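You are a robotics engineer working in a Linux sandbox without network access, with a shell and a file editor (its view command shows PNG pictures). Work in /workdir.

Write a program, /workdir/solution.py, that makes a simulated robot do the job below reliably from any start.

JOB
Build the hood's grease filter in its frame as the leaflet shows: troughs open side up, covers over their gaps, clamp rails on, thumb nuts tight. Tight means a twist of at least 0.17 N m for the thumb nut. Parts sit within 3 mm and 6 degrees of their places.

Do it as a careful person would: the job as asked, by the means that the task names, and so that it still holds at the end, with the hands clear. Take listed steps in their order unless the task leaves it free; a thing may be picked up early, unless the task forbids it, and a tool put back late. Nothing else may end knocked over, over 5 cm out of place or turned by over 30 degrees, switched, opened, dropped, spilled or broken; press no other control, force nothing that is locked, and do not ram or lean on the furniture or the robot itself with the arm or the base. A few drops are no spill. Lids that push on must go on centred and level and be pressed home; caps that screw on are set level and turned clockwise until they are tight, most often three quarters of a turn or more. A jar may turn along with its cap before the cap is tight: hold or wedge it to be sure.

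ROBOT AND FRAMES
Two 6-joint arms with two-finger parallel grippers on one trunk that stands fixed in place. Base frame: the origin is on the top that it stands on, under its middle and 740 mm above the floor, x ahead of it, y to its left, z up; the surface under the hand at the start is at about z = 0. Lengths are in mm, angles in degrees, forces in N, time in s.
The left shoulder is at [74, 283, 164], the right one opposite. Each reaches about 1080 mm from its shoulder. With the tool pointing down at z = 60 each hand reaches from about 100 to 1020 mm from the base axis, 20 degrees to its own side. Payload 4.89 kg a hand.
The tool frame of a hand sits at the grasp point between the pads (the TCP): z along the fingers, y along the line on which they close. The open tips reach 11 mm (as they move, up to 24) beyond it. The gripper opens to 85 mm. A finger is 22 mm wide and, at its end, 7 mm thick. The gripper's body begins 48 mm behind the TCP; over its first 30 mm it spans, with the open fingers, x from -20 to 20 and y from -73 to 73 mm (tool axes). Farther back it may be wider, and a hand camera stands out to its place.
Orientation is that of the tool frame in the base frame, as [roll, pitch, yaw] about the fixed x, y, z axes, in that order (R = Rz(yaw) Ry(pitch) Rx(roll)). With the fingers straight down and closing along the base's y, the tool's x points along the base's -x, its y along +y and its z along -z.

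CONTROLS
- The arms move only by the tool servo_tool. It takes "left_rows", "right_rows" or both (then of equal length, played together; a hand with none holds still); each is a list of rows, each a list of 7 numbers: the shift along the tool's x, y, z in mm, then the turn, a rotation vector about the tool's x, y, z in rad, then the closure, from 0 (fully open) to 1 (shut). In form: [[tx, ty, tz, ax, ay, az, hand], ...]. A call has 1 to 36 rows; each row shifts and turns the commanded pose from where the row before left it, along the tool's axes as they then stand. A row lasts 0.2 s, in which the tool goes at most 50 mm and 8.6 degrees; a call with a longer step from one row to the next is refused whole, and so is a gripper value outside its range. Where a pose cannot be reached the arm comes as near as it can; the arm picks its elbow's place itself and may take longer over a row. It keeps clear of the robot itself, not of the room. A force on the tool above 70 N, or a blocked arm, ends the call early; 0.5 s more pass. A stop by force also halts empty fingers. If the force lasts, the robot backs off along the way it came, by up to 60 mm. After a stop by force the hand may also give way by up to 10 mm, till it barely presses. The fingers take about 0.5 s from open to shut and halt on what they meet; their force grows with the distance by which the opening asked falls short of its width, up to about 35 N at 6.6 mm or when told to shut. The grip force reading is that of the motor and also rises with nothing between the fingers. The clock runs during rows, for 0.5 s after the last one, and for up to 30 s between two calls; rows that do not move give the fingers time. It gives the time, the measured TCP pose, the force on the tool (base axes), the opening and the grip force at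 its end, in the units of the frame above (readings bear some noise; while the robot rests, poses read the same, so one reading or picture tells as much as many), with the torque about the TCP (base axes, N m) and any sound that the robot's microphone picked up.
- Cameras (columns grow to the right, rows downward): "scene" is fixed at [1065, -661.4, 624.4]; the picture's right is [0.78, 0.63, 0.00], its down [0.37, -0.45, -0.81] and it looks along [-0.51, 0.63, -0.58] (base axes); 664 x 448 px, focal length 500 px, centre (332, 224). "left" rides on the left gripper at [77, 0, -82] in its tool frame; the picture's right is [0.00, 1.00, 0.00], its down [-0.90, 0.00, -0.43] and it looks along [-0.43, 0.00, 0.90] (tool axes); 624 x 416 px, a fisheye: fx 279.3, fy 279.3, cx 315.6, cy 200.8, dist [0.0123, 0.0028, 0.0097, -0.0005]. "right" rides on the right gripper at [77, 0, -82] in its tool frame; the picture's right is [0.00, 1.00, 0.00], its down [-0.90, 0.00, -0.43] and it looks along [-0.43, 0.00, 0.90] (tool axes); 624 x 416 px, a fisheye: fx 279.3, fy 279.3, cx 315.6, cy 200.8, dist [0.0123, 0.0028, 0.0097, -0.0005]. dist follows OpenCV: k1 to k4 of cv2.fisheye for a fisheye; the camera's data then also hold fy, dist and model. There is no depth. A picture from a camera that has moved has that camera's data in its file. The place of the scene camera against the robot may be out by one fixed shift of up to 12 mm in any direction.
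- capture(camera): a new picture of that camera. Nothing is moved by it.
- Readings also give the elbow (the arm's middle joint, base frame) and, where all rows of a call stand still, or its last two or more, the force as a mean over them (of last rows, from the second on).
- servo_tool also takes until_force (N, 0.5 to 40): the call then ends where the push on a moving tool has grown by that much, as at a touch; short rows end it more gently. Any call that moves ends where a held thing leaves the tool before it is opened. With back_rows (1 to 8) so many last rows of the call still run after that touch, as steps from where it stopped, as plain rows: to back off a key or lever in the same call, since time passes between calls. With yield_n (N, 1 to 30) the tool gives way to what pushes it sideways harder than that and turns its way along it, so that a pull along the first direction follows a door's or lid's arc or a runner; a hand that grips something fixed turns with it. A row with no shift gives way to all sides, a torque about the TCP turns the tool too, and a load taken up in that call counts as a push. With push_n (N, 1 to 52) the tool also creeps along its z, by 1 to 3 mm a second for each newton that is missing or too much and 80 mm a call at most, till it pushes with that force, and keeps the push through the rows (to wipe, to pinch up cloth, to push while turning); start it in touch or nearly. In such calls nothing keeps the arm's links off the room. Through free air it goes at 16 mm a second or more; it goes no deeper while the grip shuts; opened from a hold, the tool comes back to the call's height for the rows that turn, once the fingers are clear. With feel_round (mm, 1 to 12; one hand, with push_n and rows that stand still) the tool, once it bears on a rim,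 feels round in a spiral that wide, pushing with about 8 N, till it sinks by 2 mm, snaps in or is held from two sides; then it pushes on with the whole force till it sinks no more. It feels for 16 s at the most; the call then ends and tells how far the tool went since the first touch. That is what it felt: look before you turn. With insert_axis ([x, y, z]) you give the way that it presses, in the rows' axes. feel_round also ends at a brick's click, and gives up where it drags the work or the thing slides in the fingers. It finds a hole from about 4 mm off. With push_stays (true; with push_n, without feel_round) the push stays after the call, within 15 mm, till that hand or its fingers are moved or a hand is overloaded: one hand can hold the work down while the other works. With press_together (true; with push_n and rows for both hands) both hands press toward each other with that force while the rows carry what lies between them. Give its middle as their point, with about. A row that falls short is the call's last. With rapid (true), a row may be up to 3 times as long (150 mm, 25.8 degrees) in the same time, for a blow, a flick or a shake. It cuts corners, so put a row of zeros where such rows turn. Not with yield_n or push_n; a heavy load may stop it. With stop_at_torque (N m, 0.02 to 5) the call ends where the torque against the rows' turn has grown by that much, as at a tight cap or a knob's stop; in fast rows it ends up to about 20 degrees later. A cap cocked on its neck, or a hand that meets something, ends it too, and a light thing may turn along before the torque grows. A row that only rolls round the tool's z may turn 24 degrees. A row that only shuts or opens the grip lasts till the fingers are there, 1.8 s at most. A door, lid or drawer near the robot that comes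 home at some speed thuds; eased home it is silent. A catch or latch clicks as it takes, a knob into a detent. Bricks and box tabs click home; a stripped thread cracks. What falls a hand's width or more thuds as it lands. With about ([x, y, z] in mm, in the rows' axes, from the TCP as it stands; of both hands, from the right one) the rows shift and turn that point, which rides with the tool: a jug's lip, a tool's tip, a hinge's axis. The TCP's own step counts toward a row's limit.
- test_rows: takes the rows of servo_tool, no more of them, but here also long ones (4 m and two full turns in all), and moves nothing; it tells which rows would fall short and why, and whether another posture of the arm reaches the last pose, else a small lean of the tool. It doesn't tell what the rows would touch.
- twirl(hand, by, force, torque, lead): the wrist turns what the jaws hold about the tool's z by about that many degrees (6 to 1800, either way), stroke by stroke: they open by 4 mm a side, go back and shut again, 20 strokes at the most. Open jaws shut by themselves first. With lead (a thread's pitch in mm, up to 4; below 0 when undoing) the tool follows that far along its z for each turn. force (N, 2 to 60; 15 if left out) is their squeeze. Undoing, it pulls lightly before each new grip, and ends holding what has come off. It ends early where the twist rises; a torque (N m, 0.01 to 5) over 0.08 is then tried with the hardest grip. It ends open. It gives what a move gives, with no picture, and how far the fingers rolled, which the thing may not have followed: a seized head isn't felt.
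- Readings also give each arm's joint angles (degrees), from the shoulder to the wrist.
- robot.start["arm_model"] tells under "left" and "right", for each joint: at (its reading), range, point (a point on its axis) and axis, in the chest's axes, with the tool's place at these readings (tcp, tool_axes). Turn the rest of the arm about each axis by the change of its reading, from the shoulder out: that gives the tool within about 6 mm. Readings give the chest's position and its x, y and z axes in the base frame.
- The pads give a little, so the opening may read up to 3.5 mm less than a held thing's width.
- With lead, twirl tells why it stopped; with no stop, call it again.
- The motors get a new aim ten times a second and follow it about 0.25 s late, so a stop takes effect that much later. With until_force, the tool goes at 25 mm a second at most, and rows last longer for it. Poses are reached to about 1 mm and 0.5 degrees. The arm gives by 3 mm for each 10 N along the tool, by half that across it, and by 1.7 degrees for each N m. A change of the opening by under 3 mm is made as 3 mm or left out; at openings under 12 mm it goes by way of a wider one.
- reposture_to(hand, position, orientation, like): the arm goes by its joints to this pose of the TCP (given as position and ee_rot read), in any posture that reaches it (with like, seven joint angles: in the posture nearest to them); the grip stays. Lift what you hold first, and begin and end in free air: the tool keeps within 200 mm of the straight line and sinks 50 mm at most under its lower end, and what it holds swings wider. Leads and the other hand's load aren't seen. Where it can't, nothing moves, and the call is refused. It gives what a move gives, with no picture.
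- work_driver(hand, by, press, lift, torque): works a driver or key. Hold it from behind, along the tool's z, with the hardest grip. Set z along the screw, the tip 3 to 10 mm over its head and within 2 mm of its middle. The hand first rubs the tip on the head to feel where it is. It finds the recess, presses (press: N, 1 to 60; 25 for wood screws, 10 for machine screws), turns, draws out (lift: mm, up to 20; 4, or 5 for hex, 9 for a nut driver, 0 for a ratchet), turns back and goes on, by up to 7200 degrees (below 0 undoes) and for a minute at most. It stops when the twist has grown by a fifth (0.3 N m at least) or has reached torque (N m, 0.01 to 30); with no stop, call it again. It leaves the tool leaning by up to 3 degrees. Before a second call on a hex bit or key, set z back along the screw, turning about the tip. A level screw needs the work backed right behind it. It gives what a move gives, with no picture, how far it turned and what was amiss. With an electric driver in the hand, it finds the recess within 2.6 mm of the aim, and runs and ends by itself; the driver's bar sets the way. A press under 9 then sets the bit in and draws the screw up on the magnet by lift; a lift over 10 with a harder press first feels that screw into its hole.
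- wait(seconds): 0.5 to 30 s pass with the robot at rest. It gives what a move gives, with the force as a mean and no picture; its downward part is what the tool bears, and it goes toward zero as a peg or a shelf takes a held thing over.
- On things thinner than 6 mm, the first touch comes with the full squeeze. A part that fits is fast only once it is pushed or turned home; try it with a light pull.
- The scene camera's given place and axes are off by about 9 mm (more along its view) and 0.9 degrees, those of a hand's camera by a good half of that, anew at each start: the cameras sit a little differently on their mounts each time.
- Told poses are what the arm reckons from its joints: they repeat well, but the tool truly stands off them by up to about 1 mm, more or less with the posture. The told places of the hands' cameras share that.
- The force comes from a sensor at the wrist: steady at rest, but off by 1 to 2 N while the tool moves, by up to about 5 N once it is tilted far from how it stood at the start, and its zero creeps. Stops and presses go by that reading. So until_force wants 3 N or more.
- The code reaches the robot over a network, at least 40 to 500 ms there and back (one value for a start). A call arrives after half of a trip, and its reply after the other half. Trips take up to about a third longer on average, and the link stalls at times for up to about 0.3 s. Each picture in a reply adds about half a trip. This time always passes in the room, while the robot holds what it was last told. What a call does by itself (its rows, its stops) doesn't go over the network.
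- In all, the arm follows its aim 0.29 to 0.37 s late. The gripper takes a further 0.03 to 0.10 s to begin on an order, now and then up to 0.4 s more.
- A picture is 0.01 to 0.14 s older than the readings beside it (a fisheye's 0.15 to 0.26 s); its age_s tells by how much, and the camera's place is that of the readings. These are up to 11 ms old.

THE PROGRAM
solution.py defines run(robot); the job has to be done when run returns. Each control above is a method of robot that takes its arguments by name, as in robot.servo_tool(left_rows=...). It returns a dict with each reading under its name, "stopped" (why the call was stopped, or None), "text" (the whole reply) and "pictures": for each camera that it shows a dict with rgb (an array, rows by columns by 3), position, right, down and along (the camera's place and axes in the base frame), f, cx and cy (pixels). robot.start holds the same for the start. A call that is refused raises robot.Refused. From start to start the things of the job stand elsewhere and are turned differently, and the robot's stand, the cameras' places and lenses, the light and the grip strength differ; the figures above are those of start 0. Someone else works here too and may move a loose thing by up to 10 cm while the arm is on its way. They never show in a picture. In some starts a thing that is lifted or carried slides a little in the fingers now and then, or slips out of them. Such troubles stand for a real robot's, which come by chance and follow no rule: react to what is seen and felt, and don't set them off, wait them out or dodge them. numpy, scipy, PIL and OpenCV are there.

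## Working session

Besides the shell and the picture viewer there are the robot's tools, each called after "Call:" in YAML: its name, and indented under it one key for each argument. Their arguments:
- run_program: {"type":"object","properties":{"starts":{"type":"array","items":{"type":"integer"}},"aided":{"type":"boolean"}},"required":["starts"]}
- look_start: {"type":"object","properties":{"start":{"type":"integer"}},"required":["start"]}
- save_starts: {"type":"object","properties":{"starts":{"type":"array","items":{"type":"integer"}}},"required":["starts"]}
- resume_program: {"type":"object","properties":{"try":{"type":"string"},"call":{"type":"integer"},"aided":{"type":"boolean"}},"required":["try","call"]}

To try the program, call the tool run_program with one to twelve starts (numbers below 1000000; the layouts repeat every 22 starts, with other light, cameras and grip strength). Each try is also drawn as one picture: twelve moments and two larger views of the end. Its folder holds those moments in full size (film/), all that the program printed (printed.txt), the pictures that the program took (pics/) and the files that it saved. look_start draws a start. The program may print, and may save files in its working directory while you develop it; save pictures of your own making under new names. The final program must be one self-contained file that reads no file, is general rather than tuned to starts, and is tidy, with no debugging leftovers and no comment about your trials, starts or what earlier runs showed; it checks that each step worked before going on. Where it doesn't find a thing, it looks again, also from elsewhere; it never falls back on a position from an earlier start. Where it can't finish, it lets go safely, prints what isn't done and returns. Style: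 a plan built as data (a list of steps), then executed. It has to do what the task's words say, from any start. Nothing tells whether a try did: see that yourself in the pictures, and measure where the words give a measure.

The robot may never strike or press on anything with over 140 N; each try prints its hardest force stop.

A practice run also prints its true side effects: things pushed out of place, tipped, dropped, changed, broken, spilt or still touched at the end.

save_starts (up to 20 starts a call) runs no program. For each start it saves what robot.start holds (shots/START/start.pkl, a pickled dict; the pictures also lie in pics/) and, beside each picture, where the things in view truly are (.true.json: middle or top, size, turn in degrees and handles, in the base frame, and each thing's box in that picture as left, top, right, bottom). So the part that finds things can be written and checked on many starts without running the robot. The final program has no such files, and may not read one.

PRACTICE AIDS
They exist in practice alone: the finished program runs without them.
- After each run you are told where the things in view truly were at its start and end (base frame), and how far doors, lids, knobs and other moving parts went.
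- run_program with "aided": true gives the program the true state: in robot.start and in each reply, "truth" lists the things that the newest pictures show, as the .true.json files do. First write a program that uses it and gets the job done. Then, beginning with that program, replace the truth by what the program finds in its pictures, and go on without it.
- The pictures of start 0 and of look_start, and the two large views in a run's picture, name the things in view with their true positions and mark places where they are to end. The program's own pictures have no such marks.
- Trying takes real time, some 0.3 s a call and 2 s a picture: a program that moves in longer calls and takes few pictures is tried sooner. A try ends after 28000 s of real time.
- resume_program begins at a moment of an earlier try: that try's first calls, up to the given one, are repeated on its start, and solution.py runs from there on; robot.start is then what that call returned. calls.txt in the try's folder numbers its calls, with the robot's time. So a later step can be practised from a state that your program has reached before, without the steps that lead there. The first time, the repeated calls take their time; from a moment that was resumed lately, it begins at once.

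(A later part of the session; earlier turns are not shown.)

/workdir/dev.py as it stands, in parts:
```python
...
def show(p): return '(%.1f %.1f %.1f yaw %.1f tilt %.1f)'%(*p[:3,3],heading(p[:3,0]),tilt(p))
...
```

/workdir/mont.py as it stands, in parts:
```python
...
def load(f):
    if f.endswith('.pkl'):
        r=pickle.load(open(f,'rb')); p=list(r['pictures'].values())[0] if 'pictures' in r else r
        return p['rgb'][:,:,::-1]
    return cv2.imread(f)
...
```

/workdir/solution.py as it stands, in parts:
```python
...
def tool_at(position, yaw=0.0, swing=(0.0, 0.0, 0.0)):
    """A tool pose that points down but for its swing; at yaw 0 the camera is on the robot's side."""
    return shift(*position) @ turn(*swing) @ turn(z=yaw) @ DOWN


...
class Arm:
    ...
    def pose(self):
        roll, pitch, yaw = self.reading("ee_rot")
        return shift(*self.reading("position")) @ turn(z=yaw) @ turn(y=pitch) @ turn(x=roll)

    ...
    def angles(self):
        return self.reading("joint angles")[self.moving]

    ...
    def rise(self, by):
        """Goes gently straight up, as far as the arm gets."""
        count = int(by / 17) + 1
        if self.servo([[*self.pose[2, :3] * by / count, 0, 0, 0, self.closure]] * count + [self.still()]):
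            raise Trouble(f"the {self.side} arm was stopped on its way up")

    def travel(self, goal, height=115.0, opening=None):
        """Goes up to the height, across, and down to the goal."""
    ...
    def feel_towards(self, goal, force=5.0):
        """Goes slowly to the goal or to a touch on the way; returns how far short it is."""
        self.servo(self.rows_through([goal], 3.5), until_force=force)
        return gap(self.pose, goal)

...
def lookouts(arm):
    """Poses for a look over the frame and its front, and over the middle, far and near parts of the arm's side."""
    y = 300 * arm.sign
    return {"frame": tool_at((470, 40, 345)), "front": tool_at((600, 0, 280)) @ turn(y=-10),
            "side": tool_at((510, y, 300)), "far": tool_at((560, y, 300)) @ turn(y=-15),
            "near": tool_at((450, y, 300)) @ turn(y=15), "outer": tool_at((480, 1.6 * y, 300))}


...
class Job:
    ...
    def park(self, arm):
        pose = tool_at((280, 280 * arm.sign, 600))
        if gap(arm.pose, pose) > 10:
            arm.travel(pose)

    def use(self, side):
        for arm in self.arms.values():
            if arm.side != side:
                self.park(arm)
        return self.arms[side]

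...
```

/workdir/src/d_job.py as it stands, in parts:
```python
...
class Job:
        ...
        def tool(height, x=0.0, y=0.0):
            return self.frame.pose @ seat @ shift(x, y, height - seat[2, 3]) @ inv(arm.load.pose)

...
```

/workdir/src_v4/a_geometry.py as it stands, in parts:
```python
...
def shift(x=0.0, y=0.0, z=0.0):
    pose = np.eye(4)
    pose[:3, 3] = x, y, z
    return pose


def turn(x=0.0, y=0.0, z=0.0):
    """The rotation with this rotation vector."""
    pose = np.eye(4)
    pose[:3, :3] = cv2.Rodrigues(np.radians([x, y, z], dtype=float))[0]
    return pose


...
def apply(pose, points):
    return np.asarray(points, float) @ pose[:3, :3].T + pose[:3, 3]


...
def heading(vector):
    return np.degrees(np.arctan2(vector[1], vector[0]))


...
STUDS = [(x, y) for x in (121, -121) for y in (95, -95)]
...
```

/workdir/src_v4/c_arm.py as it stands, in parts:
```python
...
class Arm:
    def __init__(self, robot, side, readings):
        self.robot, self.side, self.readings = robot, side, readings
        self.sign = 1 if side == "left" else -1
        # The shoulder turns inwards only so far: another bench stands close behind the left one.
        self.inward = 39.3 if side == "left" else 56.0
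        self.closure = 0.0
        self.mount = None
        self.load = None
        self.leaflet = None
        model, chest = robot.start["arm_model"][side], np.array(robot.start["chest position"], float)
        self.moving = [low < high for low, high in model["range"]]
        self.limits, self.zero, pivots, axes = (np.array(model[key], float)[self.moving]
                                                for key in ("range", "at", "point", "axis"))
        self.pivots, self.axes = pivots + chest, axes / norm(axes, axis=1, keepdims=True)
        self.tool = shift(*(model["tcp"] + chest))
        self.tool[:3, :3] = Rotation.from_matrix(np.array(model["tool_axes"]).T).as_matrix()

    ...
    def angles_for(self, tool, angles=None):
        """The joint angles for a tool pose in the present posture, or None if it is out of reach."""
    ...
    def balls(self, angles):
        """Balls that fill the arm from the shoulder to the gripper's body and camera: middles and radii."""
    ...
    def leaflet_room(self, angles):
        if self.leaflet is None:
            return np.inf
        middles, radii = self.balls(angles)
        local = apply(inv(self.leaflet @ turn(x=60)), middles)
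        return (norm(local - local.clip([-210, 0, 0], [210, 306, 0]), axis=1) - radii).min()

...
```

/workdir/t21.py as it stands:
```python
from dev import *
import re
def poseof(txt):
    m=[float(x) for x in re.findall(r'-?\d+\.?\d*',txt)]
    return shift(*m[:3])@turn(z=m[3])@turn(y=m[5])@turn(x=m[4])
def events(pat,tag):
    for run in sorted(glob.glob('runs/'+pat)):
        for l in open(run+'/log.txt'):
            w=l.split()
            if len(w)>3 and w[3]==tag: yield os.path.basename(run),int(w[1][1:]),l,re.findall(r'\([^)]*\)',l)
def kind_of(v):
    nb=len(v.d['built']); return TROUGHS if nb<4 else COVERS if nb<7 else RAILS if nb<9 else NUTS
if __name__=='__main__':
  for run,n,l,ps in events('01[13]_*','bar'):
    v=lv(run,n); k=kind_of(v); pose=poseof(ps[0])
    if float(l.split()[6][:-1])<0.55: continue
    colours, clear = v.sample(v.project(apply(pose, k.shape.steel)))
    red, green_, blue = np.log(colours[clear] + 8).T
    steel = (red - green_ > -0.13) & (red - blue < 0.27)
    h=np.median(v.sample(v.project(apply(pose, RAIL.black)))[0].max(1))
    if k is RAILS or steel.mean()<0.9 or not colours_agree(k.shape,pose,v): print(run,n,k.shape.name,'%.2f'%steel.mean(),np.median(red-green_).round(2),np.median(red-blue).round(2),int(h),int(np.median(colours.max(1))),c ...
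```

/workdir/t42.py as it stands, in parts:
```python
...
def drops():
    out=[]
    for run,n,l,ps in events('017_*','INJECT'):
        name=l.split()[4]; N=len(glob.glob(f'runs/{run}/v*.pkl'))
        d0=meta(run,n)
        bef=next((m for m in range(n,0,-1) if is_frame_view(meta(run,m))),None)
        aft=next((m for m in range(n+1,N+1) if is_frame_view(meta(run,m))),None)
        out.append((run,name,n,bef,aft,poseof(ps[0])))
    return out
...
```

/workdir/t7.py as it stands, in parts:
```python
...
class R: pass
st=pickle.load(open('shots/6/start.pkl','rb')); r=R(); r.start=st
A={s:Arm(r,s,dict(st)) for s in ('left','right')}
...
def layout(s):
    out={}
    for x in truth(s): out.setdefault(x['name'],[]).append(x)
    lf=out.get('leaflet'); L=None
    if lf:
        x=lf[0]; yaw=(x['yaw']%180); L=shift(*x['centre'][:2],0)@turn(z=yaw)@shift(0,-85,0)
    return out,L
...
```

View /workdir/runs/015_start1116/film.png

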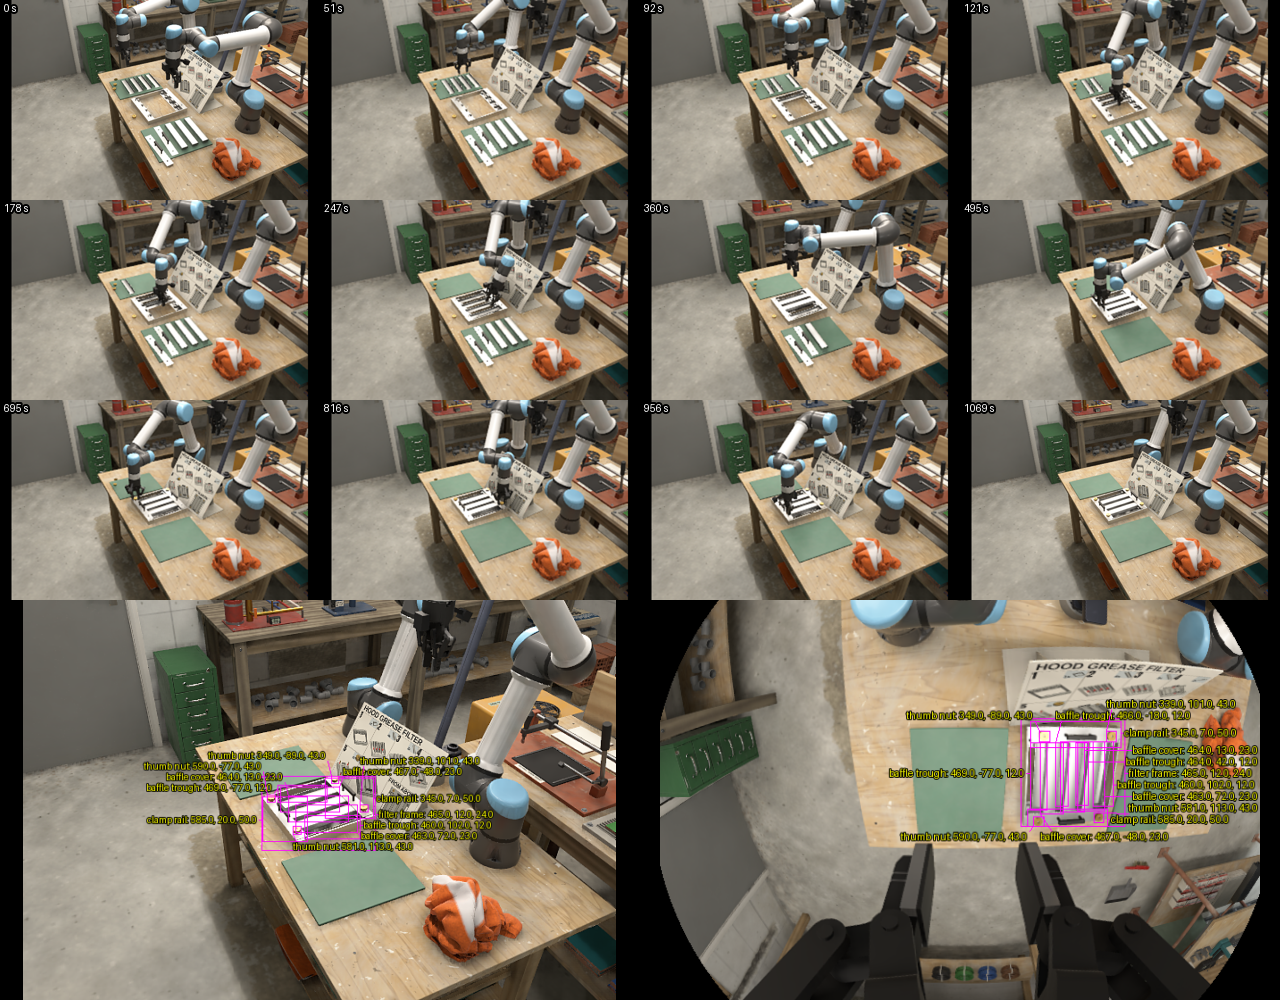

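```bash
cd /workdir && cat > t54.py <<'E'
from t21 import *
from t7 import R
def arms(run):
    st=dict(pickle.load(open('shots/6/start.pkl','rb'))); st['arm_model']=pickle.load(open(f'runs/{run}/model.pkl','rb')); r=R(); r.start=st
    return {s:Arm(r,s,dict(st)) for s in ('left','right')}
def leafpose(t): return shift(*t['centre'][:2],0)@turn(z=t['yaw']%180)@shift(0,-97,0)
if __name__=='__main__':
  for run in sys.argv[1:]:
    A=arms(run); L=None; print(run)
    fs=sorted(glob.glob(f'runs/{run}/v*.pkl')); D=[pickle.load(open(f,'rb')) for f in fs]
    lf=[poseof(ps[0]) for r_,n_,l,ps in events(run,'leaflet') if ps]
    T=[(i,t) for i,d in enumerate(D) for t in d['truth'] or [] if t['name']=='leaflet']
    print(show(lf[0]),show(leafpose(T[0][1])))
    L=leafpose(T[0][1]); last=T[0][1]['centre']
    for i,d in enumerate(D):
        a=A[d['side']]; a.leaflet=L; ang=a.angles_for(d['tool'])
        room=a.leaflet_room(ang) if ang is not None else np.nan
        t=[t for k,t in T if k==i]
        mv=''
        if t and norm(np.subtract(t[0]['centre'],last))>3: mv='MOVED %s'%(np.subtract(t[0]['centre'],T[0][1]['centre'])); last=t[0]['centre']
        if room<3 or mv:
            m=a.balls(ang); loc=apply(inv(L@turn(x=60)),m[0]); k=(norm(loc-loc.clip([-210,0,0],[210,306,0]),axis=1)-m[1]).argmin()
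            print('  v%d nb%d'%(i+1,len(d['built'])),d['side'],d['tool'][:3,3].round(),'room %.0f'%room,'rod',k//20,'j0 %.0f'%ang[0],mv)
E
python3 t54.py 015_start1116 015_start1109 017_start1108 015_start1105 015_start1118 015_start1112
```

```text
015_start1116
(268.0 -14.4 0.0 yaw 93.0 tilt 0.0) (269.9 -14.6 0.0 yaw 92.0 tilt 0.0)
  v75 nb9 right [650.  47. 104.] room -3 rod 1 j0 28 
  v76 nb9 right [650.  47. 105.] room -3 rod 1 j0 28 
  v77 nb9 right [651.  49.  47.] room -14 rod 1 j0 28 
  v78 nb9 right [314. -82. 111.] room 91 rod 6 j0 35 MOVED [41. 47.  0.]
015_start1109
(283.2 -8.8 0.0 yaw 91.4 tilt 0.0) (284.0 -8.3 0.0 yaw 91.0 tilt 0.0)
  v101 nb9 right [681.  83. 106.] room -11 rod 1 j0 29 
  v102 nb9 right [682.  82. 105.] room -12 rod 1 j0 29 
  v103 nb9 right [681.  82.  45.] room -21 rod 1 j0 29 
  v104 nb9 right [ 357. -102.  107.] room 111 rod 1 j0 29 MOVED [29. 31.  0.]
  v111 nb10 right [672. -13.  45.] room -4 rod 1 j0 23 
017_start1108
(275.2 116.3 0.0 yaw 89.5 tilt 0.0) (275.0 115.3 0.0 yaw 89.0 tilt 0.0)
  v40 nb4 left [377. 381. 111.] room 3 rod 1 j0 -18 MOVED [24. -1.  0.]
  v41 nb4 left [377. 381.  54.] room -9 rod 1 j0 -18 
  v46 nb5 left [444. 393. 112.] room -10 rod 1 j0 -16 
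  v47 nb5 left [442. 392.  54.] room -21 rod 1 j0 -16 
  v61 nb6 left [507. 402. 111.] room -23 rod 1 j0 -15 
  v62 nb6 left [507. 404.  54.] room -34 rod 1 j0 -15 
  v67 nb7 left [570. 429. 126.] room -36 rod 1 j0 -17 
  v68 nb7 left [570. 430.  71.] room -42 rod 1 j0 -16 
  v69 nb7 left [458. 178. 125.] room 44 rod 1 j0 15 MOVED [30.  0.  0.]
  v73 nb8 left [633. 443. 127.] room -43 rod 1 j0 -16 
  v74 nb8 left [635. 440.  71.] room -44 rod 1 j0 -16 
  v75 nb8 left [502.  90. 260.] room 55 rod 1 j0 23 MOVED [36.  1.  0.]
  v80 nb8 left [479. 480. 299.] room -26 rod 1 j0 -27 
  v87 nb8 left [480. 480. 300.] room -26 rod 1 j0 -26 
  v94 nb8 left [480. 480. 300.] room -26 rod 1 j0 -26 
  v101 nb8 left [480. 480. 299.] room -26 rod 1 j0 -27 
  v108 nb8 left [479. 480. 300.] room -26 rod 1 j0 -27 
  v115 nb8 left [480. 480. 300.] room -26 rod 1 j0 -27 
  v122 nb8 left [479. 481. 299.] room -27 rod 1 j0 -27 
  v129 nb8 left [480. 480. 300.] room -27 rod 1 j0 -27 
  v136 nb8 left [480. 480. 299.] room -26 rod 1 j0 -26 
015_start1105
(285.8 75.4 0.0 yaw 94.9 tilt 0.0) (286.6 76.5 0.0 yaw 95.0 tilt 0.0)
  v37 nb4 left [440. 391. 109.] room -16 rod 1 j0 -16 
  v38 nb4 left [439. 392.  54.] room -24 rod 1 j0 -17 
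  v39 nb4 left [546.  22.  92.] room 20 rod 1 j0 27 MOVED [22. 10.  0.]
  v43 nb5 left [504. 391. 110.] room -23 rod 1 j0 -14 
  v44 nb5 left [505. 392.  54.] room -29 rod 1 j0 -14 
  v52 nb6 left [367. 362.  54.] room -8 rod 1 j0 -14 
  v57 nb7 left [571. 407. 127.] room -29 rod 1 j0 -14 
  v58 nb7 left [571. 407.  72.] room -30 rod 1 j0 -14 
  v59 nb7 left [477. 187. 127.] room 29 rod 1 j0 13 MOVED [25. 11.  0.]
  v63 nb8 left [639. 407. 126.] room -30 rod 1 j0 -12 
  v64 nb8 left [637. 407.  72.] room -31 rod 1 j0 -12 
  v65 nb8 left [478.  25. 127.] room 45 rod 1 j0 30 MOVED [30. 12.  0.]
015_start1118
(253.9 -17.4 0.0 yaw 91.0 tilt 0.0) (256.0 -20.0 0.0 yaw 90.0 tilt 0.0)
  v19 nb1 right [480.  90.  92.] room 35 rod 1 j0 39 MOVED [3. 1. 0.]
  v23 nb2 right [ 462. -428.  107.] room -2 rod 0 j0 -21 
  v24 nb2 right [ 472. -428.  130.] room -2 rod 0 j0 -20 
  v25 nb2 right [ 462. -435.   50.] room -4 rod 0 j0 -27 
  v26 nb2 right [431. -54.  90.] room 55 rod 1 j0 30 MOVED [31. -6.  0.]
  v31 nb3 right [ 568. -278.   53.] room 3 rod 1 j0 1 
  v76 nb9 right [643. -24. 105.] room -6 rod 1 j0 23 
  v77 nb9 right [643. -23. 105.] room -6 rod 1 j0 23 
  v78 nb9 right [642. -23.  45.] room -15 rod 1 j0 23 
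  v83 nb10 right [ 674. -109.  106.] room -8 rod 1 j0 16 
  v84 nb10 right [ 674. -107.  105.] room -8 rod 1 j0 16 
  v85 nb10 right [ 675. -106.   45.] room -14 rod 1 j0 16 
  v100 nb12 right [ 624. -464.  104.] room 0 rod 0 j0 -18 
  v101 nb12 right [ 626. -463.  105.] room 0 rod 0 j0 -18 
  v102 nb12 right [ 625. -462.   46.] room 0 rod 0 j0 -18 
015_start1112
(282.6 86.4 0.0 yaw 92.6 tilt 0.0) (281.9 84.4 0.0 yaw 92.0 tilt 0.0)
  v35 nb4 left [372. 345. 111.] room 15 rod 1 j0 -11 MOVED [3. 2. 0.]
  v36 nb4 left [370. 345.  54.] room 3 rod 1 j0 -11 MOVED [8. 3. 0.]
  v41 nb5 left [437. 342. 109.] room 3 rod 1 j0 -9 
  v42 nb5 left [437. 343.  54.] room -7 rod 1 j0 -9 
  v43 nb5 left [499. -27.  92.] room 41 rod 1 j0 33 MOVED [11.  4.  0.]
  v47 nb6 left [504. 339. 109.] room -9 rod 1 j0 -7 
  v48 nb6 left [504. 363. 134.] room -10 rod 1 j0 -10 
  v49 nb6 left [502. 340.  54.] room -20 rod 1 j0 -7 
  v54 nb7 left [636. 350. 126.] room -36 rod 1 j0 -7 
  v55 nb7 left [636. 350.  72.] room -44 rod 1 j0 -6 
  v56 nb7 left [499. 138. 128.] room 36 rod 1 j0 18 MOVED [23.  8.  0.]
  v60 nb8 left [569. 354. 129.] room -22 rod 1 j0 -8 
  v61 nb8 left [570. 353.  72.] room -32 rod 1 j0 -8 
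```

```bash
cd /workdir && cat > x_leaf.py <<'E'

def run(robot):
    job = Job(robot)
    arm = job.use("right")
    def tell(tag):
        out = robot.capture(camera="scene")
        print(tag, arm.pose[:3, 3].round(), "j", arm.angles.round(), [(t["centre"], t["yaw"], t.get("tilt")) for t in out["truth"] if t["name"] == "leaflet"])
    lf = [t for t in robot.start["truth"] if t["name"] == "leaflet"][0]
    L = shift(*lf["centre"][:2], 0) @ turn(z=lf["yaw"] % 180) @ shift(0, -97, 0)
    arm.leaflet = L
    nuts = [t["centre"] for t in robot.start["truth"] if t["name"] == "thumb nut"]
    x, y, _ = max(nuts, key=lambda c: c[1])
    tell("start")
    arm.travel(tool_at((351, -150, 520), 170) @ turn(y=-10)); tell("leaf")
    arm.travel(lookouts(arm)["front"]); tell("front")
    arm.travel(tool_at((x, y, 105), -25), height=105); tell("insp1")
    arm.travel(tool_at((x, y, 105), 55), height=105); tell("insp2")
    arm.travel(tool_at((x, y, 47), 60)); tell("pre")
    arm.feel_towards(tool_at((x, y, 28), 60)); tell("grip")
    arm.rise(25); tell("rise")
    arm.travel(tool_at((314, -82, 111), 172), height=111); tell("site")
    job.park(arm); tell("park")
E
cat src/[a-z]_*.py x_leaf.py > solution.py
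```

```text
(no output)
```

Call:
run_program:
  starts: [1116,1109]
  aided: true

```text
start 1116: the program crashed; ended at 3 s after 1 calls; force stops 0; side effects: none; picture: runs/018_start1116/film.png
truly, at the start (base frame, mm): filter frame middle [465.0, 14.0, 24.0], turned 3.0 degrees; baffle trough middle [571.0, -295.0, 17.0], turned 90.0 degrees; baffle trough middle [505.0, -295.0, 17.0], turned 90.0 degrees; baffle trough middle [439.0, -295.0, 17.0], turned 90.0 degrees; baffle trough middle [373.0, -295.0, 17.0], turned 90.0 degrees; baffle cover middle [502.0, 324.0, 17.0], turned 89.0 degrees; baffle cover middle [436.0, 325.0, 17.0], turned 89.0 degrees; baffle cover middle [370.0, 326.0, 17.0], turned 89.0 degrees; clamp rail middle [635.0, 373.0, 26.0], turned -85.0 degrees; clamp rail middle [568.0, 323.0, 26.0], turned 89.0 degrees; thumb nut middle [615.0, -428.0, 8.0], turned -122.0 degrees; thumb nut middle [668.0, -298.0, 16.0], turned 75.0 degrees; thumb nut middle [645.0, -350.0, 16.0], turned 20.0 degrees; thumb nut middle [651.0, 49.0, 8.0], turned -24.0 degrees; trough board middle [505.0, -295.0, 4.0], turned 90.0 degrees; cover board middle [502.0, 324.0, 4.0], turned 89.0 degrees
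truly, at the end (base frame, mm): filter frame middle [465.0, 14.0, 24.0], turned 3.0 degrees; baffle trough middle [571.0, -295.0, 17.0], turned 90.0 degrees; baffle trough middle [505.0, -295.0, 17.0], turned 90.0 degrees; baffle trough middle [439.0, -295.0, 17.0], turned 90.0 degrees; baffle trough middle [373.0, -295.0, 17.0], turned 90.0 degrees; baffle cover middle [502.0, 324.0, 17.0], turned 89.0 degrees; baffle cover middle [436.0, 325.0, 17.0], turned 89.0 degrees; baffle cover middle [370.0, 326.0, 17.0], turned 89.0 degrees; clamp rail middle [635.0, 373.0, 26.0], turned -85.0 degrees; clamp rail middle [568.0, 323.0, 26.0], turned 89.0 degrees; thumb nut middle [615.0, -428.0, 8.0], turned -122.0 degrees; thumb nut middle [668.0, -298.0, 16.0], turned 75.0 degrees; thumb nut middle [645.0, -350.0, 16.0], turned 20.0 degrees; thumb nut middle [651.0, 49.0, 8.0], turned -24.0 degrees; trough board middle [505.0, -295.0, 4.0], turned 90.0 degrees
Traceback (most recent call last):
  File "solution.py", line 1632, in run
    lf = [t for t in robot.start["truth"] if t["name"] == "leaflet"][0]
         ~~~~~~~~~~~~~~~~~~~~~~~~~~~~~~~~~~~~~~~~~~~~~~~~~~~~~~~~~~~^^^
IndexError: list index out of range

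start 1109: the program crashed; ended at 3 s after 1 calls; force stops 0; side effects: none; picture: runs/018_start1109/film.png
truly, at the start (base frame, mm): filter frame middle [485.0, 11.0, 24.0], turned 90.0 degrees; baffle trough middle [574.0, -319.0, 17.0], turned 87.0 degrees; baffle trough middle [508.0, -316.0, 17.0], turned 87.0 degrees; baffle trough middle [442.0, -313.0, 17.0], turned 87.0 degrees; baffle trough middle [376.0, -310.0, 17.0], turned 87.0 degrees; baffle cover middle [505.0, 315.0, 17.0], turned 90.0 degrees; baffle cover middle [439.0, 315.0, 17.0], turned 90.0 degrees; baffle cover middle [371.0, 282.0, 17.0], turned -83.0 degrees; clamp rail middle [684.0, 298.0, 23.0], turned 88.0 degrees; clamp rail middle [571.0, 315.0, 26.0], turned 90.0 degrees; thumb nut middle [489.0, -451.0, 10.0], turned 177.0 degrees; thumb nut middle [673.0, -13.0, 8.0], turned -138.0 degrees; thumb nut middle [682.0, 83.0, 8.0], turned 87.0 degrees; thumb nut middle [655.0, -107.0, 8.0], turned 93.0 degrees; cover board middle [505.0, 315.0, 4.0], turned 90.0 degrees; trough board middle [508.0, -316.0, 4.0], turned 87.0 degrees
truly, at the end (base frame, mm): filter frame middle [485.0, 11.0, 24.0], turned 90.0 degrees; baffle trough middle [574.0, -319.0, 17.0], turned 87.0 degrees; baffle trough middle [508.0, -316.0, 17.0], turned 87.0 degrees; baffle trough middle [442.0, -313.0, 17.0], turned 87.0 degrees; baffle trough middle [376.0, -310.0, 17.0], turned 87.0 degrees; baffle cover middle [505.0, 315.0, 17.0], turned 90.0 degrees; baffle cover middle [439.0, 315.0, 17.0], turned 90.0 degrees; baffle cover middle [371.0, 282.0, 17.0], turned -83.0 degrees; clamp rail middle [684.0, 298.0, 23.0], turned 88.0 degrees; clamp rail middle [571.0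, 315.0, 26.0], turned 90.0 degrees; thumb nut middle [489.0, -451.0, 10.0], turned 177.0 degrees; thumb nut middle [673.0, -13.0, 8.0], turned -138.0 degrees; thumb nut middle [682.0, 83.0, 8.0], turned 87.0 degrees; thumb nut middle [655.0, -107.0, 8.0], turned 93.0 degrees; trough board middle [508.0, -316.0, 4.0], turned 87.0 degrees; leaflet middle [187.0, -10.0, 133.0], turned 91.0 degrees
Traceback (most recent call last):
  File "solution.py", line 1632, in run
    lf = [t for t in robot.start["truth"] if t["name"] == "leaflet"][0]
         ~~~~~~~~~~~~~~~~~~~~~~~~~~~~~~~~~~~~~~~~~~~~~~~~~~~~~~~~~~~^^^
IndexError: list index out of range
```

```bash
cd /workdir && cat > x_leaf.py <<'E'

def run(robot):
    job = Job(robot)
    arm, left = job.arms["right"], job.arms["left"]
    left.travel(tool_at((400, 300, 420), 170 + 60) @ turn(y=-10))
    def tell(tag):
        out = robot.capture(camera="left")
        lf = [t for t in out["truth"] if t["name"] == "leaflet"]
        print(tag, arm.pose[:3, 3].round(), "j", arm.angles.round(), "room %.0f" % arm.leaflet_room(arm.angles), [(t["centre"], t["yaw"], t.get("tilt")) for t in lf], flush=True)
        return lf
    lf = tell("start")[0]
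    arm.leaflet = shift(*lf["centre"][:2], 0) @ turn(z=lf["yaw"] % 180) @ shift(0, -97, 0)
    nuts = [t["centre"] for t in robot.start["truth"] if t["name"] == "thumb nut"]
    x, y, _ = max(nuts, key=lambda c: c[1])
    arm.travel(lookouts(arm)["front"]); tell("front")
    arm.travel(tool_at((x, y, 105), -25), height=105); tell("insp1")
    arm.travel(tool_at((x, y, 105), 55), height=105); tell("insp2")
    arm.travel(tool_at((x, y, 47), 60)); tell("pre")
    arm.feel_towards(tool_at((x, y, 28), 60)); tell("grip")
    arm.rise(25); tell("rise")
    arm.travel(tool_at((314, -82, 111), 172), height=111); tell("site")
    job.park(arm); tell("park")
E
cat src/[a-z]_*.py x_leaf.py > solution.py
```

```text
(no output)
```

Call:
run_program:
  starts: [1116,1109]
  aided: true

```text
start 1116: the program crashed; ended at 5 s after 2 calls; force stops 0; side effects: none; picture: runs/019_start1116/film.png
truly, at the start (base frame, mm): filter frame middle [465.0, 14.0, 24.0], turned 3.0 degrees; baffle trough middle [571.0, -295.0, 17.0], turned 90.0 degrees; baffle trough middle [505.0, -295.0, 17.0], turned 90.0 degrees; baffle trough middle [439.0, -295.0, 17.0], turned 90.0 degrees; baffle trough middle [373.0, -295.0, 17.0], turned 90.0 degrees; baffle cover middle [502.0, 324.0, 17.0], turned 89.0 degrees; baffle cover middle [436.0, 325.0, 17.0], turned 89.0 degrees; baffle cover middle [370.0, 326.0, 17.0], turned 89.0 degrees; clamp rail middle [635.0, 373.0, 26.0], turned -85.0 degrees; clamp rail middle [568.0, 323.0, 26.0], turned 89.0 degrees; thumb nut middle [615.0, -428.0, 8.0], turned -122.0 degrees; thumb nut middle [668.0, -298.0, 16.0], turned 75.0 degrees; thumb nut middle [645.0, -350.0, 16.0], turned 20.0 degrees; thumb nut middle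 [651.0, 49.0, 8.0], turned -24.0 degrees; trough board middle [505.0, -295.0, 4.0], turned 90.0 degrees; cover board middle [502.0, 324.0, 4.0], turned 89.0 degrees
truly, at the end (base frame, mm): filter frame middle [465.0, 14.0, 24.0], turned 3.0 degrees; baffle trough middle [571.0, -295.0, 17.0], turned 90.0 degrees; baffle trough middle [505.0, -295.0, 17.0], turned 90.0 degrees; baffle trough middle [439.0, -295.0, 17.0], turned 90.0 degrees; baffle trough middle [373.0, -295.0, 17.0], turned 90.0 degrees; baffle cover middle [502.0, 324.0, 17.0], turned 89.0 degrees; baffle cover middle [436.0, 325.0, 17.0], turned 89.0 degrees; baffle cover middle [370.0, 326.0, 17.0], turned 89.0 degrees; clamp rail middle [635.0, 373.0, 26.0], turned -85.0 degrees; clamp rail middle [568.0, 323.0, 26.0], turned 89.0 degrees; thumb nut middle [615.0, -428.0, 8.0], turned -122.0 degrees; thumb nut middle [668.0, -298.0, 16.0], turned 75.0 degrees; thumb nut middle [645.0, -350.0, 16.0], turned 20.0 degrees; thumb nut middle [651.0, 49.0, 8.0], turned -24.0 degrees; trough board middle [505.0, -295.0, 4.0], turned 90.0 degrees; cover board middle [502.0, 324.0, 4.0], turned 89.0 degrees
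start [ 600. -208.  269.] j [  8.  11.  90. 100.  90.   8.] room inf []
Traceback (most recent call last):
  File "solution.py", line 1635, in run
    lf = tell("start")[0]
         ~~~~~~~~~~~~~^^^
IndexError: list index out of range

start 1109: the program ran to its end; ended at 30 s after 18 calls; force stops 0; side effects: none; picture: runs/019_start1109/film.png
truly, at the start (base frame, mm): filter frame middle [485.0, 11.0, 24.0], turned 90.0 degrees; baffle trough middle [574.0, -319.0, 17.0], turned 87.0 degrees; baffle trough middle [508.0, -316.0, 17.0], turned 87.0 degrees; baffle trough middle [442.0, -313.0, 17.0], turned 87.0 degrees; baffle trough middle [376.0, -310.0, 17.0], turned 87.0 degrees; baffle cover middle [505.0, 315.0, 17.0], turned 90.0 degrees; baffle cover middle [439.0, 315.0, 17.0], turned 90.0 degrees; baffle cover middle [371.0, 282.0, 17.0], turned -83.0 degrees; clamp rail middle [684.0, 298.0, 23.0], turned 88.0 degrees; clamp rail middle [571.0, 315.0, 26.0], turned 90.0 degrees; thumb nut middle [489.0, -451.0, 10.0], turned 177.0 degrees; thumb nut middle [673.0, -13.0, 8.0], turned -138.0 degrees; thumb nut middle [682.0, 83.0, 8.0], turned 87.0 degrees; thumb nut middle [655.0, -107.0, 8.0], turned 93.0 degrees; cover board middle [505.0, 315.0, 4.0], turned 90.0 degrees; trough board middle [508.0, -316.0, 4.0], turned 87.0 degrees
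truly, at the end (base frame, mm): filter frame middle [485.0, 11.0, 24.0], turned 90.0 degrees; baffle trough middle [574.0, -319.0, 17.0], turned 87.0 degrees; baffle trough middle [508.0, -316.0, 17.0], turned 87.0 degrees; baffle trough middle [442.0, -313.0, 17.0], turned 87.0 degrees; baffle trough middle [376.0, -310.0, 17.0], turned 87.0 degrees; baffle cover middle [505.0, 315.0, 17.0], turned 90.0 degrees; baffle cover middle [439.0, 315.0, 17.0], turned 90.0 degrees; baffle cover middle [371.0, 282.0, 17.0], turned -83.0 degrees; clamp rail middle [684.0, 298.0, 23.0], turned 88.0 degrees; clamp rail middle [571.0, 315.0, 26.0], turned 90.0 degrees; thumb nut middle [489.0, -451.0, 10.0], turned 177.0 degrees; thumb nut middle [673.0, -13.0, 8.0], turned -138.0 degrees; thumb nut middle [682.0, 83.0, 8.0], turned 87.0 degrees; thumb nut middle [655.0, -107.0, 8.0], turned 93.0 degrees; cover board middle [505.0, 315.0, 4.0], turned 90.0 degrees
start [ 544. -138.  294.] j [16.  7. 90. 97. 90. 16.] room inf [([187.0, -10.0, 133.0], 91.0, 0)]
front [600.  -0. 280.] j [ 28.  21.  78. 107.  95.  28.] room 64 []
insp1 [682.  83. 107.] j [ 30.  47.  58. 106.  90.  54.] room -12 []
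insp2 [682.  83. 104.] j [ 29.  47.  59. 106.  90. -26.] room -12 []
pre [682.  83.  46.] j [ 29.  50.  62. 112.  90. -30.] room -21 []
grip [683.  83.  28.] j [ 29.  51.  63. 114.  90. -31.] room -24 []
rise [683.  83.  53.] j [ 29.  50.  62. 112.  90. -31.] room -20 []
site [315. -83. 110.] j [  34.   -2.  129.  128.   90. -138.] room 80 [([224.0, 27.0, 133.0], 99.0, 0)]
park [ 280. -278.  601.] j [  2. -20.  64.  44.  90.   2.] room 68 []
```

```bash
cd /workdir && cat > t55.py <<'E'
from t54 import *
from t7 import A, layout
LF={}
for run in sorted(glob.glob('runs/01[1357]_*')):
    s=int(run.split('start')[1])%22
    if s in LF or not os.path.exists(run+'/log.txt'): continue
    lf=[poseof(ps[0]) for r_,n_,l,ps in events(os.path.basename(run),'leaflet') if ps]
    if lf: LF[s]=lf[0]
def room(side,tool):
    a=A[side]; x=a.angles_for(tool)
    if x is None: x=a.angles_for(tool@turn(z=90))
    return -99 if x is None else a.leaflet_room(x)
if __name__=='__main__':
  for s in range(22):
    out,_=layout(s)
    for a in A.values(): a.leaflet=LF[s]
    f=out['filter frame'][0]; F=shift(*f['centre'][:2])@turn(z=f['yaw'])
    txt='L%d lf(%.0f %.0f %.0f)'%(s,*LF[s][:2,3],heading(LF[s][:3,0]))
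    txt+=' studs '+' '.join('%d/%d'%tuple(min(99,room(a,tool_at(apply(F,[x,y,61])))) for a in ('right','left')) for x,y in STUDS)
    txt+=' | nuts '+' '.join('(%d %d)%d/%d'%(*n['centre'][:2],*(min(99,room(a,tool_at((*n['centre'][:2],28)))) for a in ('right','left'))) for n in out['thumb nut'] if room('right',tool_at((*n['centre'][:2],28)))<5)
    txt+=' | tr %d'%min(room('right',tool_at((*n['centre'][:2],34))) for n in out['baffle trough'])
    txt+=' cov %d'%min(room('left',tool_at((*n['centre'][:2],35))) for n in out['baffle cover'])
    txt+=' rail %d'%min(room('left',tool_at((*n['centre'][:2],52))) for n in out['clamp rail'])
    print(txt)
E
python3 t55.py
```

```text
L0 lf(278 59 84) studs 83/79 48/20 99/-99 87/11 | nuts  | tr 90 cov 4 rail -16
L1 lf(287 -18 83) studs 64/69 -2/51 70/-99 22/30 | nuts  | tr 24 cov 51 rail 36
L2 lf(297 -43 95) studs 65/65 39/83 42/-99 46/53 | nuts (524 -493)-3/-99 (594 -504)-4/-99 (692 -351)-16/-99 | tr 15 cov 81 rail 82
L3 lf(276 69 92) studs 18/-99 37/37 90/8 63/1 | nuts  | tr 90 cov -21 rail -35
L4 lf(277 -26 85) studs 62/62 -3/54 59/-99 10/26 | nuts (674 -128)-3/-19 (433 -429)1/-99 | tr 11 cov 51 rail 45
L5 lf(288 78 95) studs 82/33 18/-15 67/60 88/4 | nuts  | tr 54 cov -29 rail -30
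L6 lf(272 45 91) studs 43/7 68/10 22/22 21/-99 | nuts  | tr 60 cov -10 rail -21
L7 lf(272 72 90) studs 99/44 41/-10 99/-99 83/-12 | nuts  | tr 93 cov -22 rail -44
L8 lf(272 116 89) studs 68/44 60/-4 67/-99 99/15 | nuts  | tr 107 cov -41 rail -49
L9 lf(283 -9 91) studs 78/78 15/42 72/-99 31/19 | nuts (673 -13)-8/2 (682 83)-24/15 (655 -107)4/-13 | tr 18 cov 42 rail 36
L10 lf(282 -16 92) studs 59/59 23/52 61/-99 31/29 | nuts (648 -123)1/-10 | tr 13 cov 46 rail 47
L11 lf(306 52 86) studs 53/53 6/28 67/67 79/44 | nuts (674 158)4/4 | tr 51 cov 3 rail -8
L12 lf(282 85 93) studs 99/38 37/-11 80/-99 97/4 | nuts  | tr 104 cov -33 rail -47
L13 lf(300 -1 94) studs 67/67 37/46 45/-99 53/24 | nuts  | tr 35 cov 46 rail 38
L14 lf(281 -21 92) studs 77/90 14/50 52/-99 32/32 | nuts (202 -282)-99/-99 (678 -194)-6/-29 (665 -86)-7/0 | tr 8 cov 50 rail 54
L15 lf(284 30 85) studs 64/35 68/-99 22/29 54/54 | nuts  | tr 65 cov 6 rail -10
L16 lf(268 -14 93) studs 8/41 16/20 49/49 49/-99 | nuts (668 -298)1/-99 (651 49)-17/22 | tr 7 cov 42 rail 40
L17 lf(275 -18 90) studs 73/75 8/46 60/-99 23/25 | nuts (621 -222)4/-99 (686 -94)-11/-14 | tr 9 cov 39 rail 43
L18 lf(254 -17 91) studs 67/70 2/43 65/-99 10/20 | nuts (675 -107)-14/-8 (625 -463)1/-99 (643 -23)-17/11 | tr 0 cov 37 rail 41
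L19 lf(273 45 90) studs 61/61 44/11 44/-99 77/20 | nuts  | tr 70 cov -8 rail -20
L20 lf(287 33 100) studs 78/65 49/18 54/-99 68/-4 | nuts  | tr 58 cov 21 rail 11
L21 lf(276 -65 89) studs 58/58 13/88 48/-99 6/-99 | nuts (628 -400)-28/-99 (634 -185)-28/3 (668 -271)-38/-99 (655 -78)-23/34 | tr -32 cov 90 rail 84
```

```bash
cd /workdir && cat > x_leaf.py <<'E'

def run(robot):
    job = Job(robot)
    arm = job.use("right")
    site = tool_at((314, -82, 111), 172)
    def tell(tag):
        out = robot.capture(camera="right")
        lf = [t for t in out["truth"] if t["name"] == "leaflet"]
        print(tag, [(t["centre"], t["yaw"], t.get("tilt")) for t in lf], flush=True)
        return lf
    arm.travel(site, height=300)
    nuts = [t["centre"] for t in robot.start["truth"] if t["name"] == "thumb nut"]
    x, y, _ = max(nuts, key=lambda c: c[1])
    tell("start")
    arm.leaflet = shift(*((268, -14) if x < 660 else (283, -9))) @ turn(z=92)
    for z in (105, 47, 28):
        arm.travel(tool_at((x, y, z), 60), height=300)
        print("room", arm.leaflet_room(arm.angles))
        arm.travel(site, height=300); tell("z%d" % z)
    arm.travel(tool_at((x, y, 53), 60), height=300)
    arm.travel(site, height=111); tell("low")
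    arm.travel(tool_at((720, y + 30, 40), 60), height=300)
    arm.travel(site, height=111); tell("far")
    job.park(arm)
E
cat src/[a-z]_*.py x_leaf.py > solution.py
```

```text
(no output)
```

Call:
run_program:
  starts: [1116]
  aided: true

```text
start 1116: the program crashed; ended at 49 s after 11 calls; force stops 0; side effects: filter frame is still touched; picture: runs/020_start1116/film.png
truly, at the start (base frame, mm): filter frame middle [465.0, 14.0, 24.0], turned 3.0 degrees; baffle trough middle [571.0, -295.0, 17.0], turned 90.0 degrees; baffle trough middle [505.0, -295.0, 17.0], turned 90.0 degrees; baffle trough middle [439.0, -295.0, 17.0], turned 90.0 degrees; baffle trough middle [373.0, -295.0, 17.0], turned 90.0 degrees; baffle cover middle [502.0, 324.0, 17.0], turned 89.0 degrees; baffle cover middle [436.0, 325.0, 17.0], turned 89.0 degrees; baffle cover middle [370.0, 326.0, 17.0], turned 89.0 degrees; clamp rail middle [635.0, 373.0, 26.0], turned -85.0 degrees; clamp rail middle [568.0, 323.0, 26.0], turned 89.0 degrees; thumb nut middle [615.0, -428.0, 8.0], turned -122.0 degrees; thumb nut middle [668.0, -298.0, 16.0], turned 75.0 degrees; thumb nut middle [645.0, -350.0, 16.0], turned 20.0 degrees; thumb nut middle [651.0, 49.0, 8.0], turned -24.0 degrees; trough board middle [505.0, -295.0, 4.0], turned 90.0 degrees; cover board middle [502.0, 324.0, 4.0], turned 89.0 degrees
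truly, at the end (base frame, mm): filter frame middle [465.0, 14.0, 24.0], turned 3.0 degrees; baffle trough middle [571.0, -295.0, 17.0], turned 90.0 degrees; baffle trough middle [505.0, -295.0, 17.0], turned 90.0 degrees; baffle trough middle [439.0, -295.0, 17.0], turned 90.0 degrees; baffle trough middle [373.0, -295.0, 17.0], turned 90.0 degrees; baffle cover middle [502.0, 324.0, 17.0], turned 89.0 degrees; baffle cover middle [436.0, 325.0, 17.0], turned 89.0 degrees; baffle cover middle [370.0, 326.0, 17.0], turned 89.0 degrees; clamp rail middle [635.0, 373.0, 26.0], turned -85.0 degrees; clamp rail middle [568.0, 323.0, 26.0], turned 89.0 degrees; thumb nut middle [615.0, -428.0, 8.0], turned -122.0 degrees; thumb nut middle [668.0, -298.0, 16.0], turned 75.0 degrees; thumb nut middle [645.0, -350.0, 16.0], turned 20.0 degrees; thumb nut middle [651.0, 49.0, 8.0], turned -24.0 degrees; cover board middle [502.0, 324.0, 4.0], turned 89.0 degrees; trough board middle [506.0, -295.0, 4.0], turned 90.0 degrees
start [([173.0, -18.0, 133.0], 92.0, 0)]
room -5.43450555574514
z105 [([173.0, -18.0, 133.0], 92.0, 0)]
room -15.426896582743396
z47 [([213.0, 30.0, 133.0], 98.0, 0)]
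Traceback (most recent call last):
  File "solution.py", line 1641, in run
    arm.travel(tool_at((x, y, z), 60), height=300)
    ~~~~~~~~~~^^^^^^^^^^^^^^^^^^^^^^^^^^^^^^^^^^^^
  File "solution.py", line 930, in travel
    self.move(*up, *down, goal, opening=opening)
    ~~~~~~~~~^^^^^^^^^^^^^^^^^^^^^^^^^^^^^^^^^^^
  File "solution.py", line 913, in move
    raise Trouble(f"the {self.side} arm fell short of {goals[-1][:3, 3].round()}: {stopped}")
<run_path>.Trouble: the right arm fell short of [651.  49.  28.]: None
```

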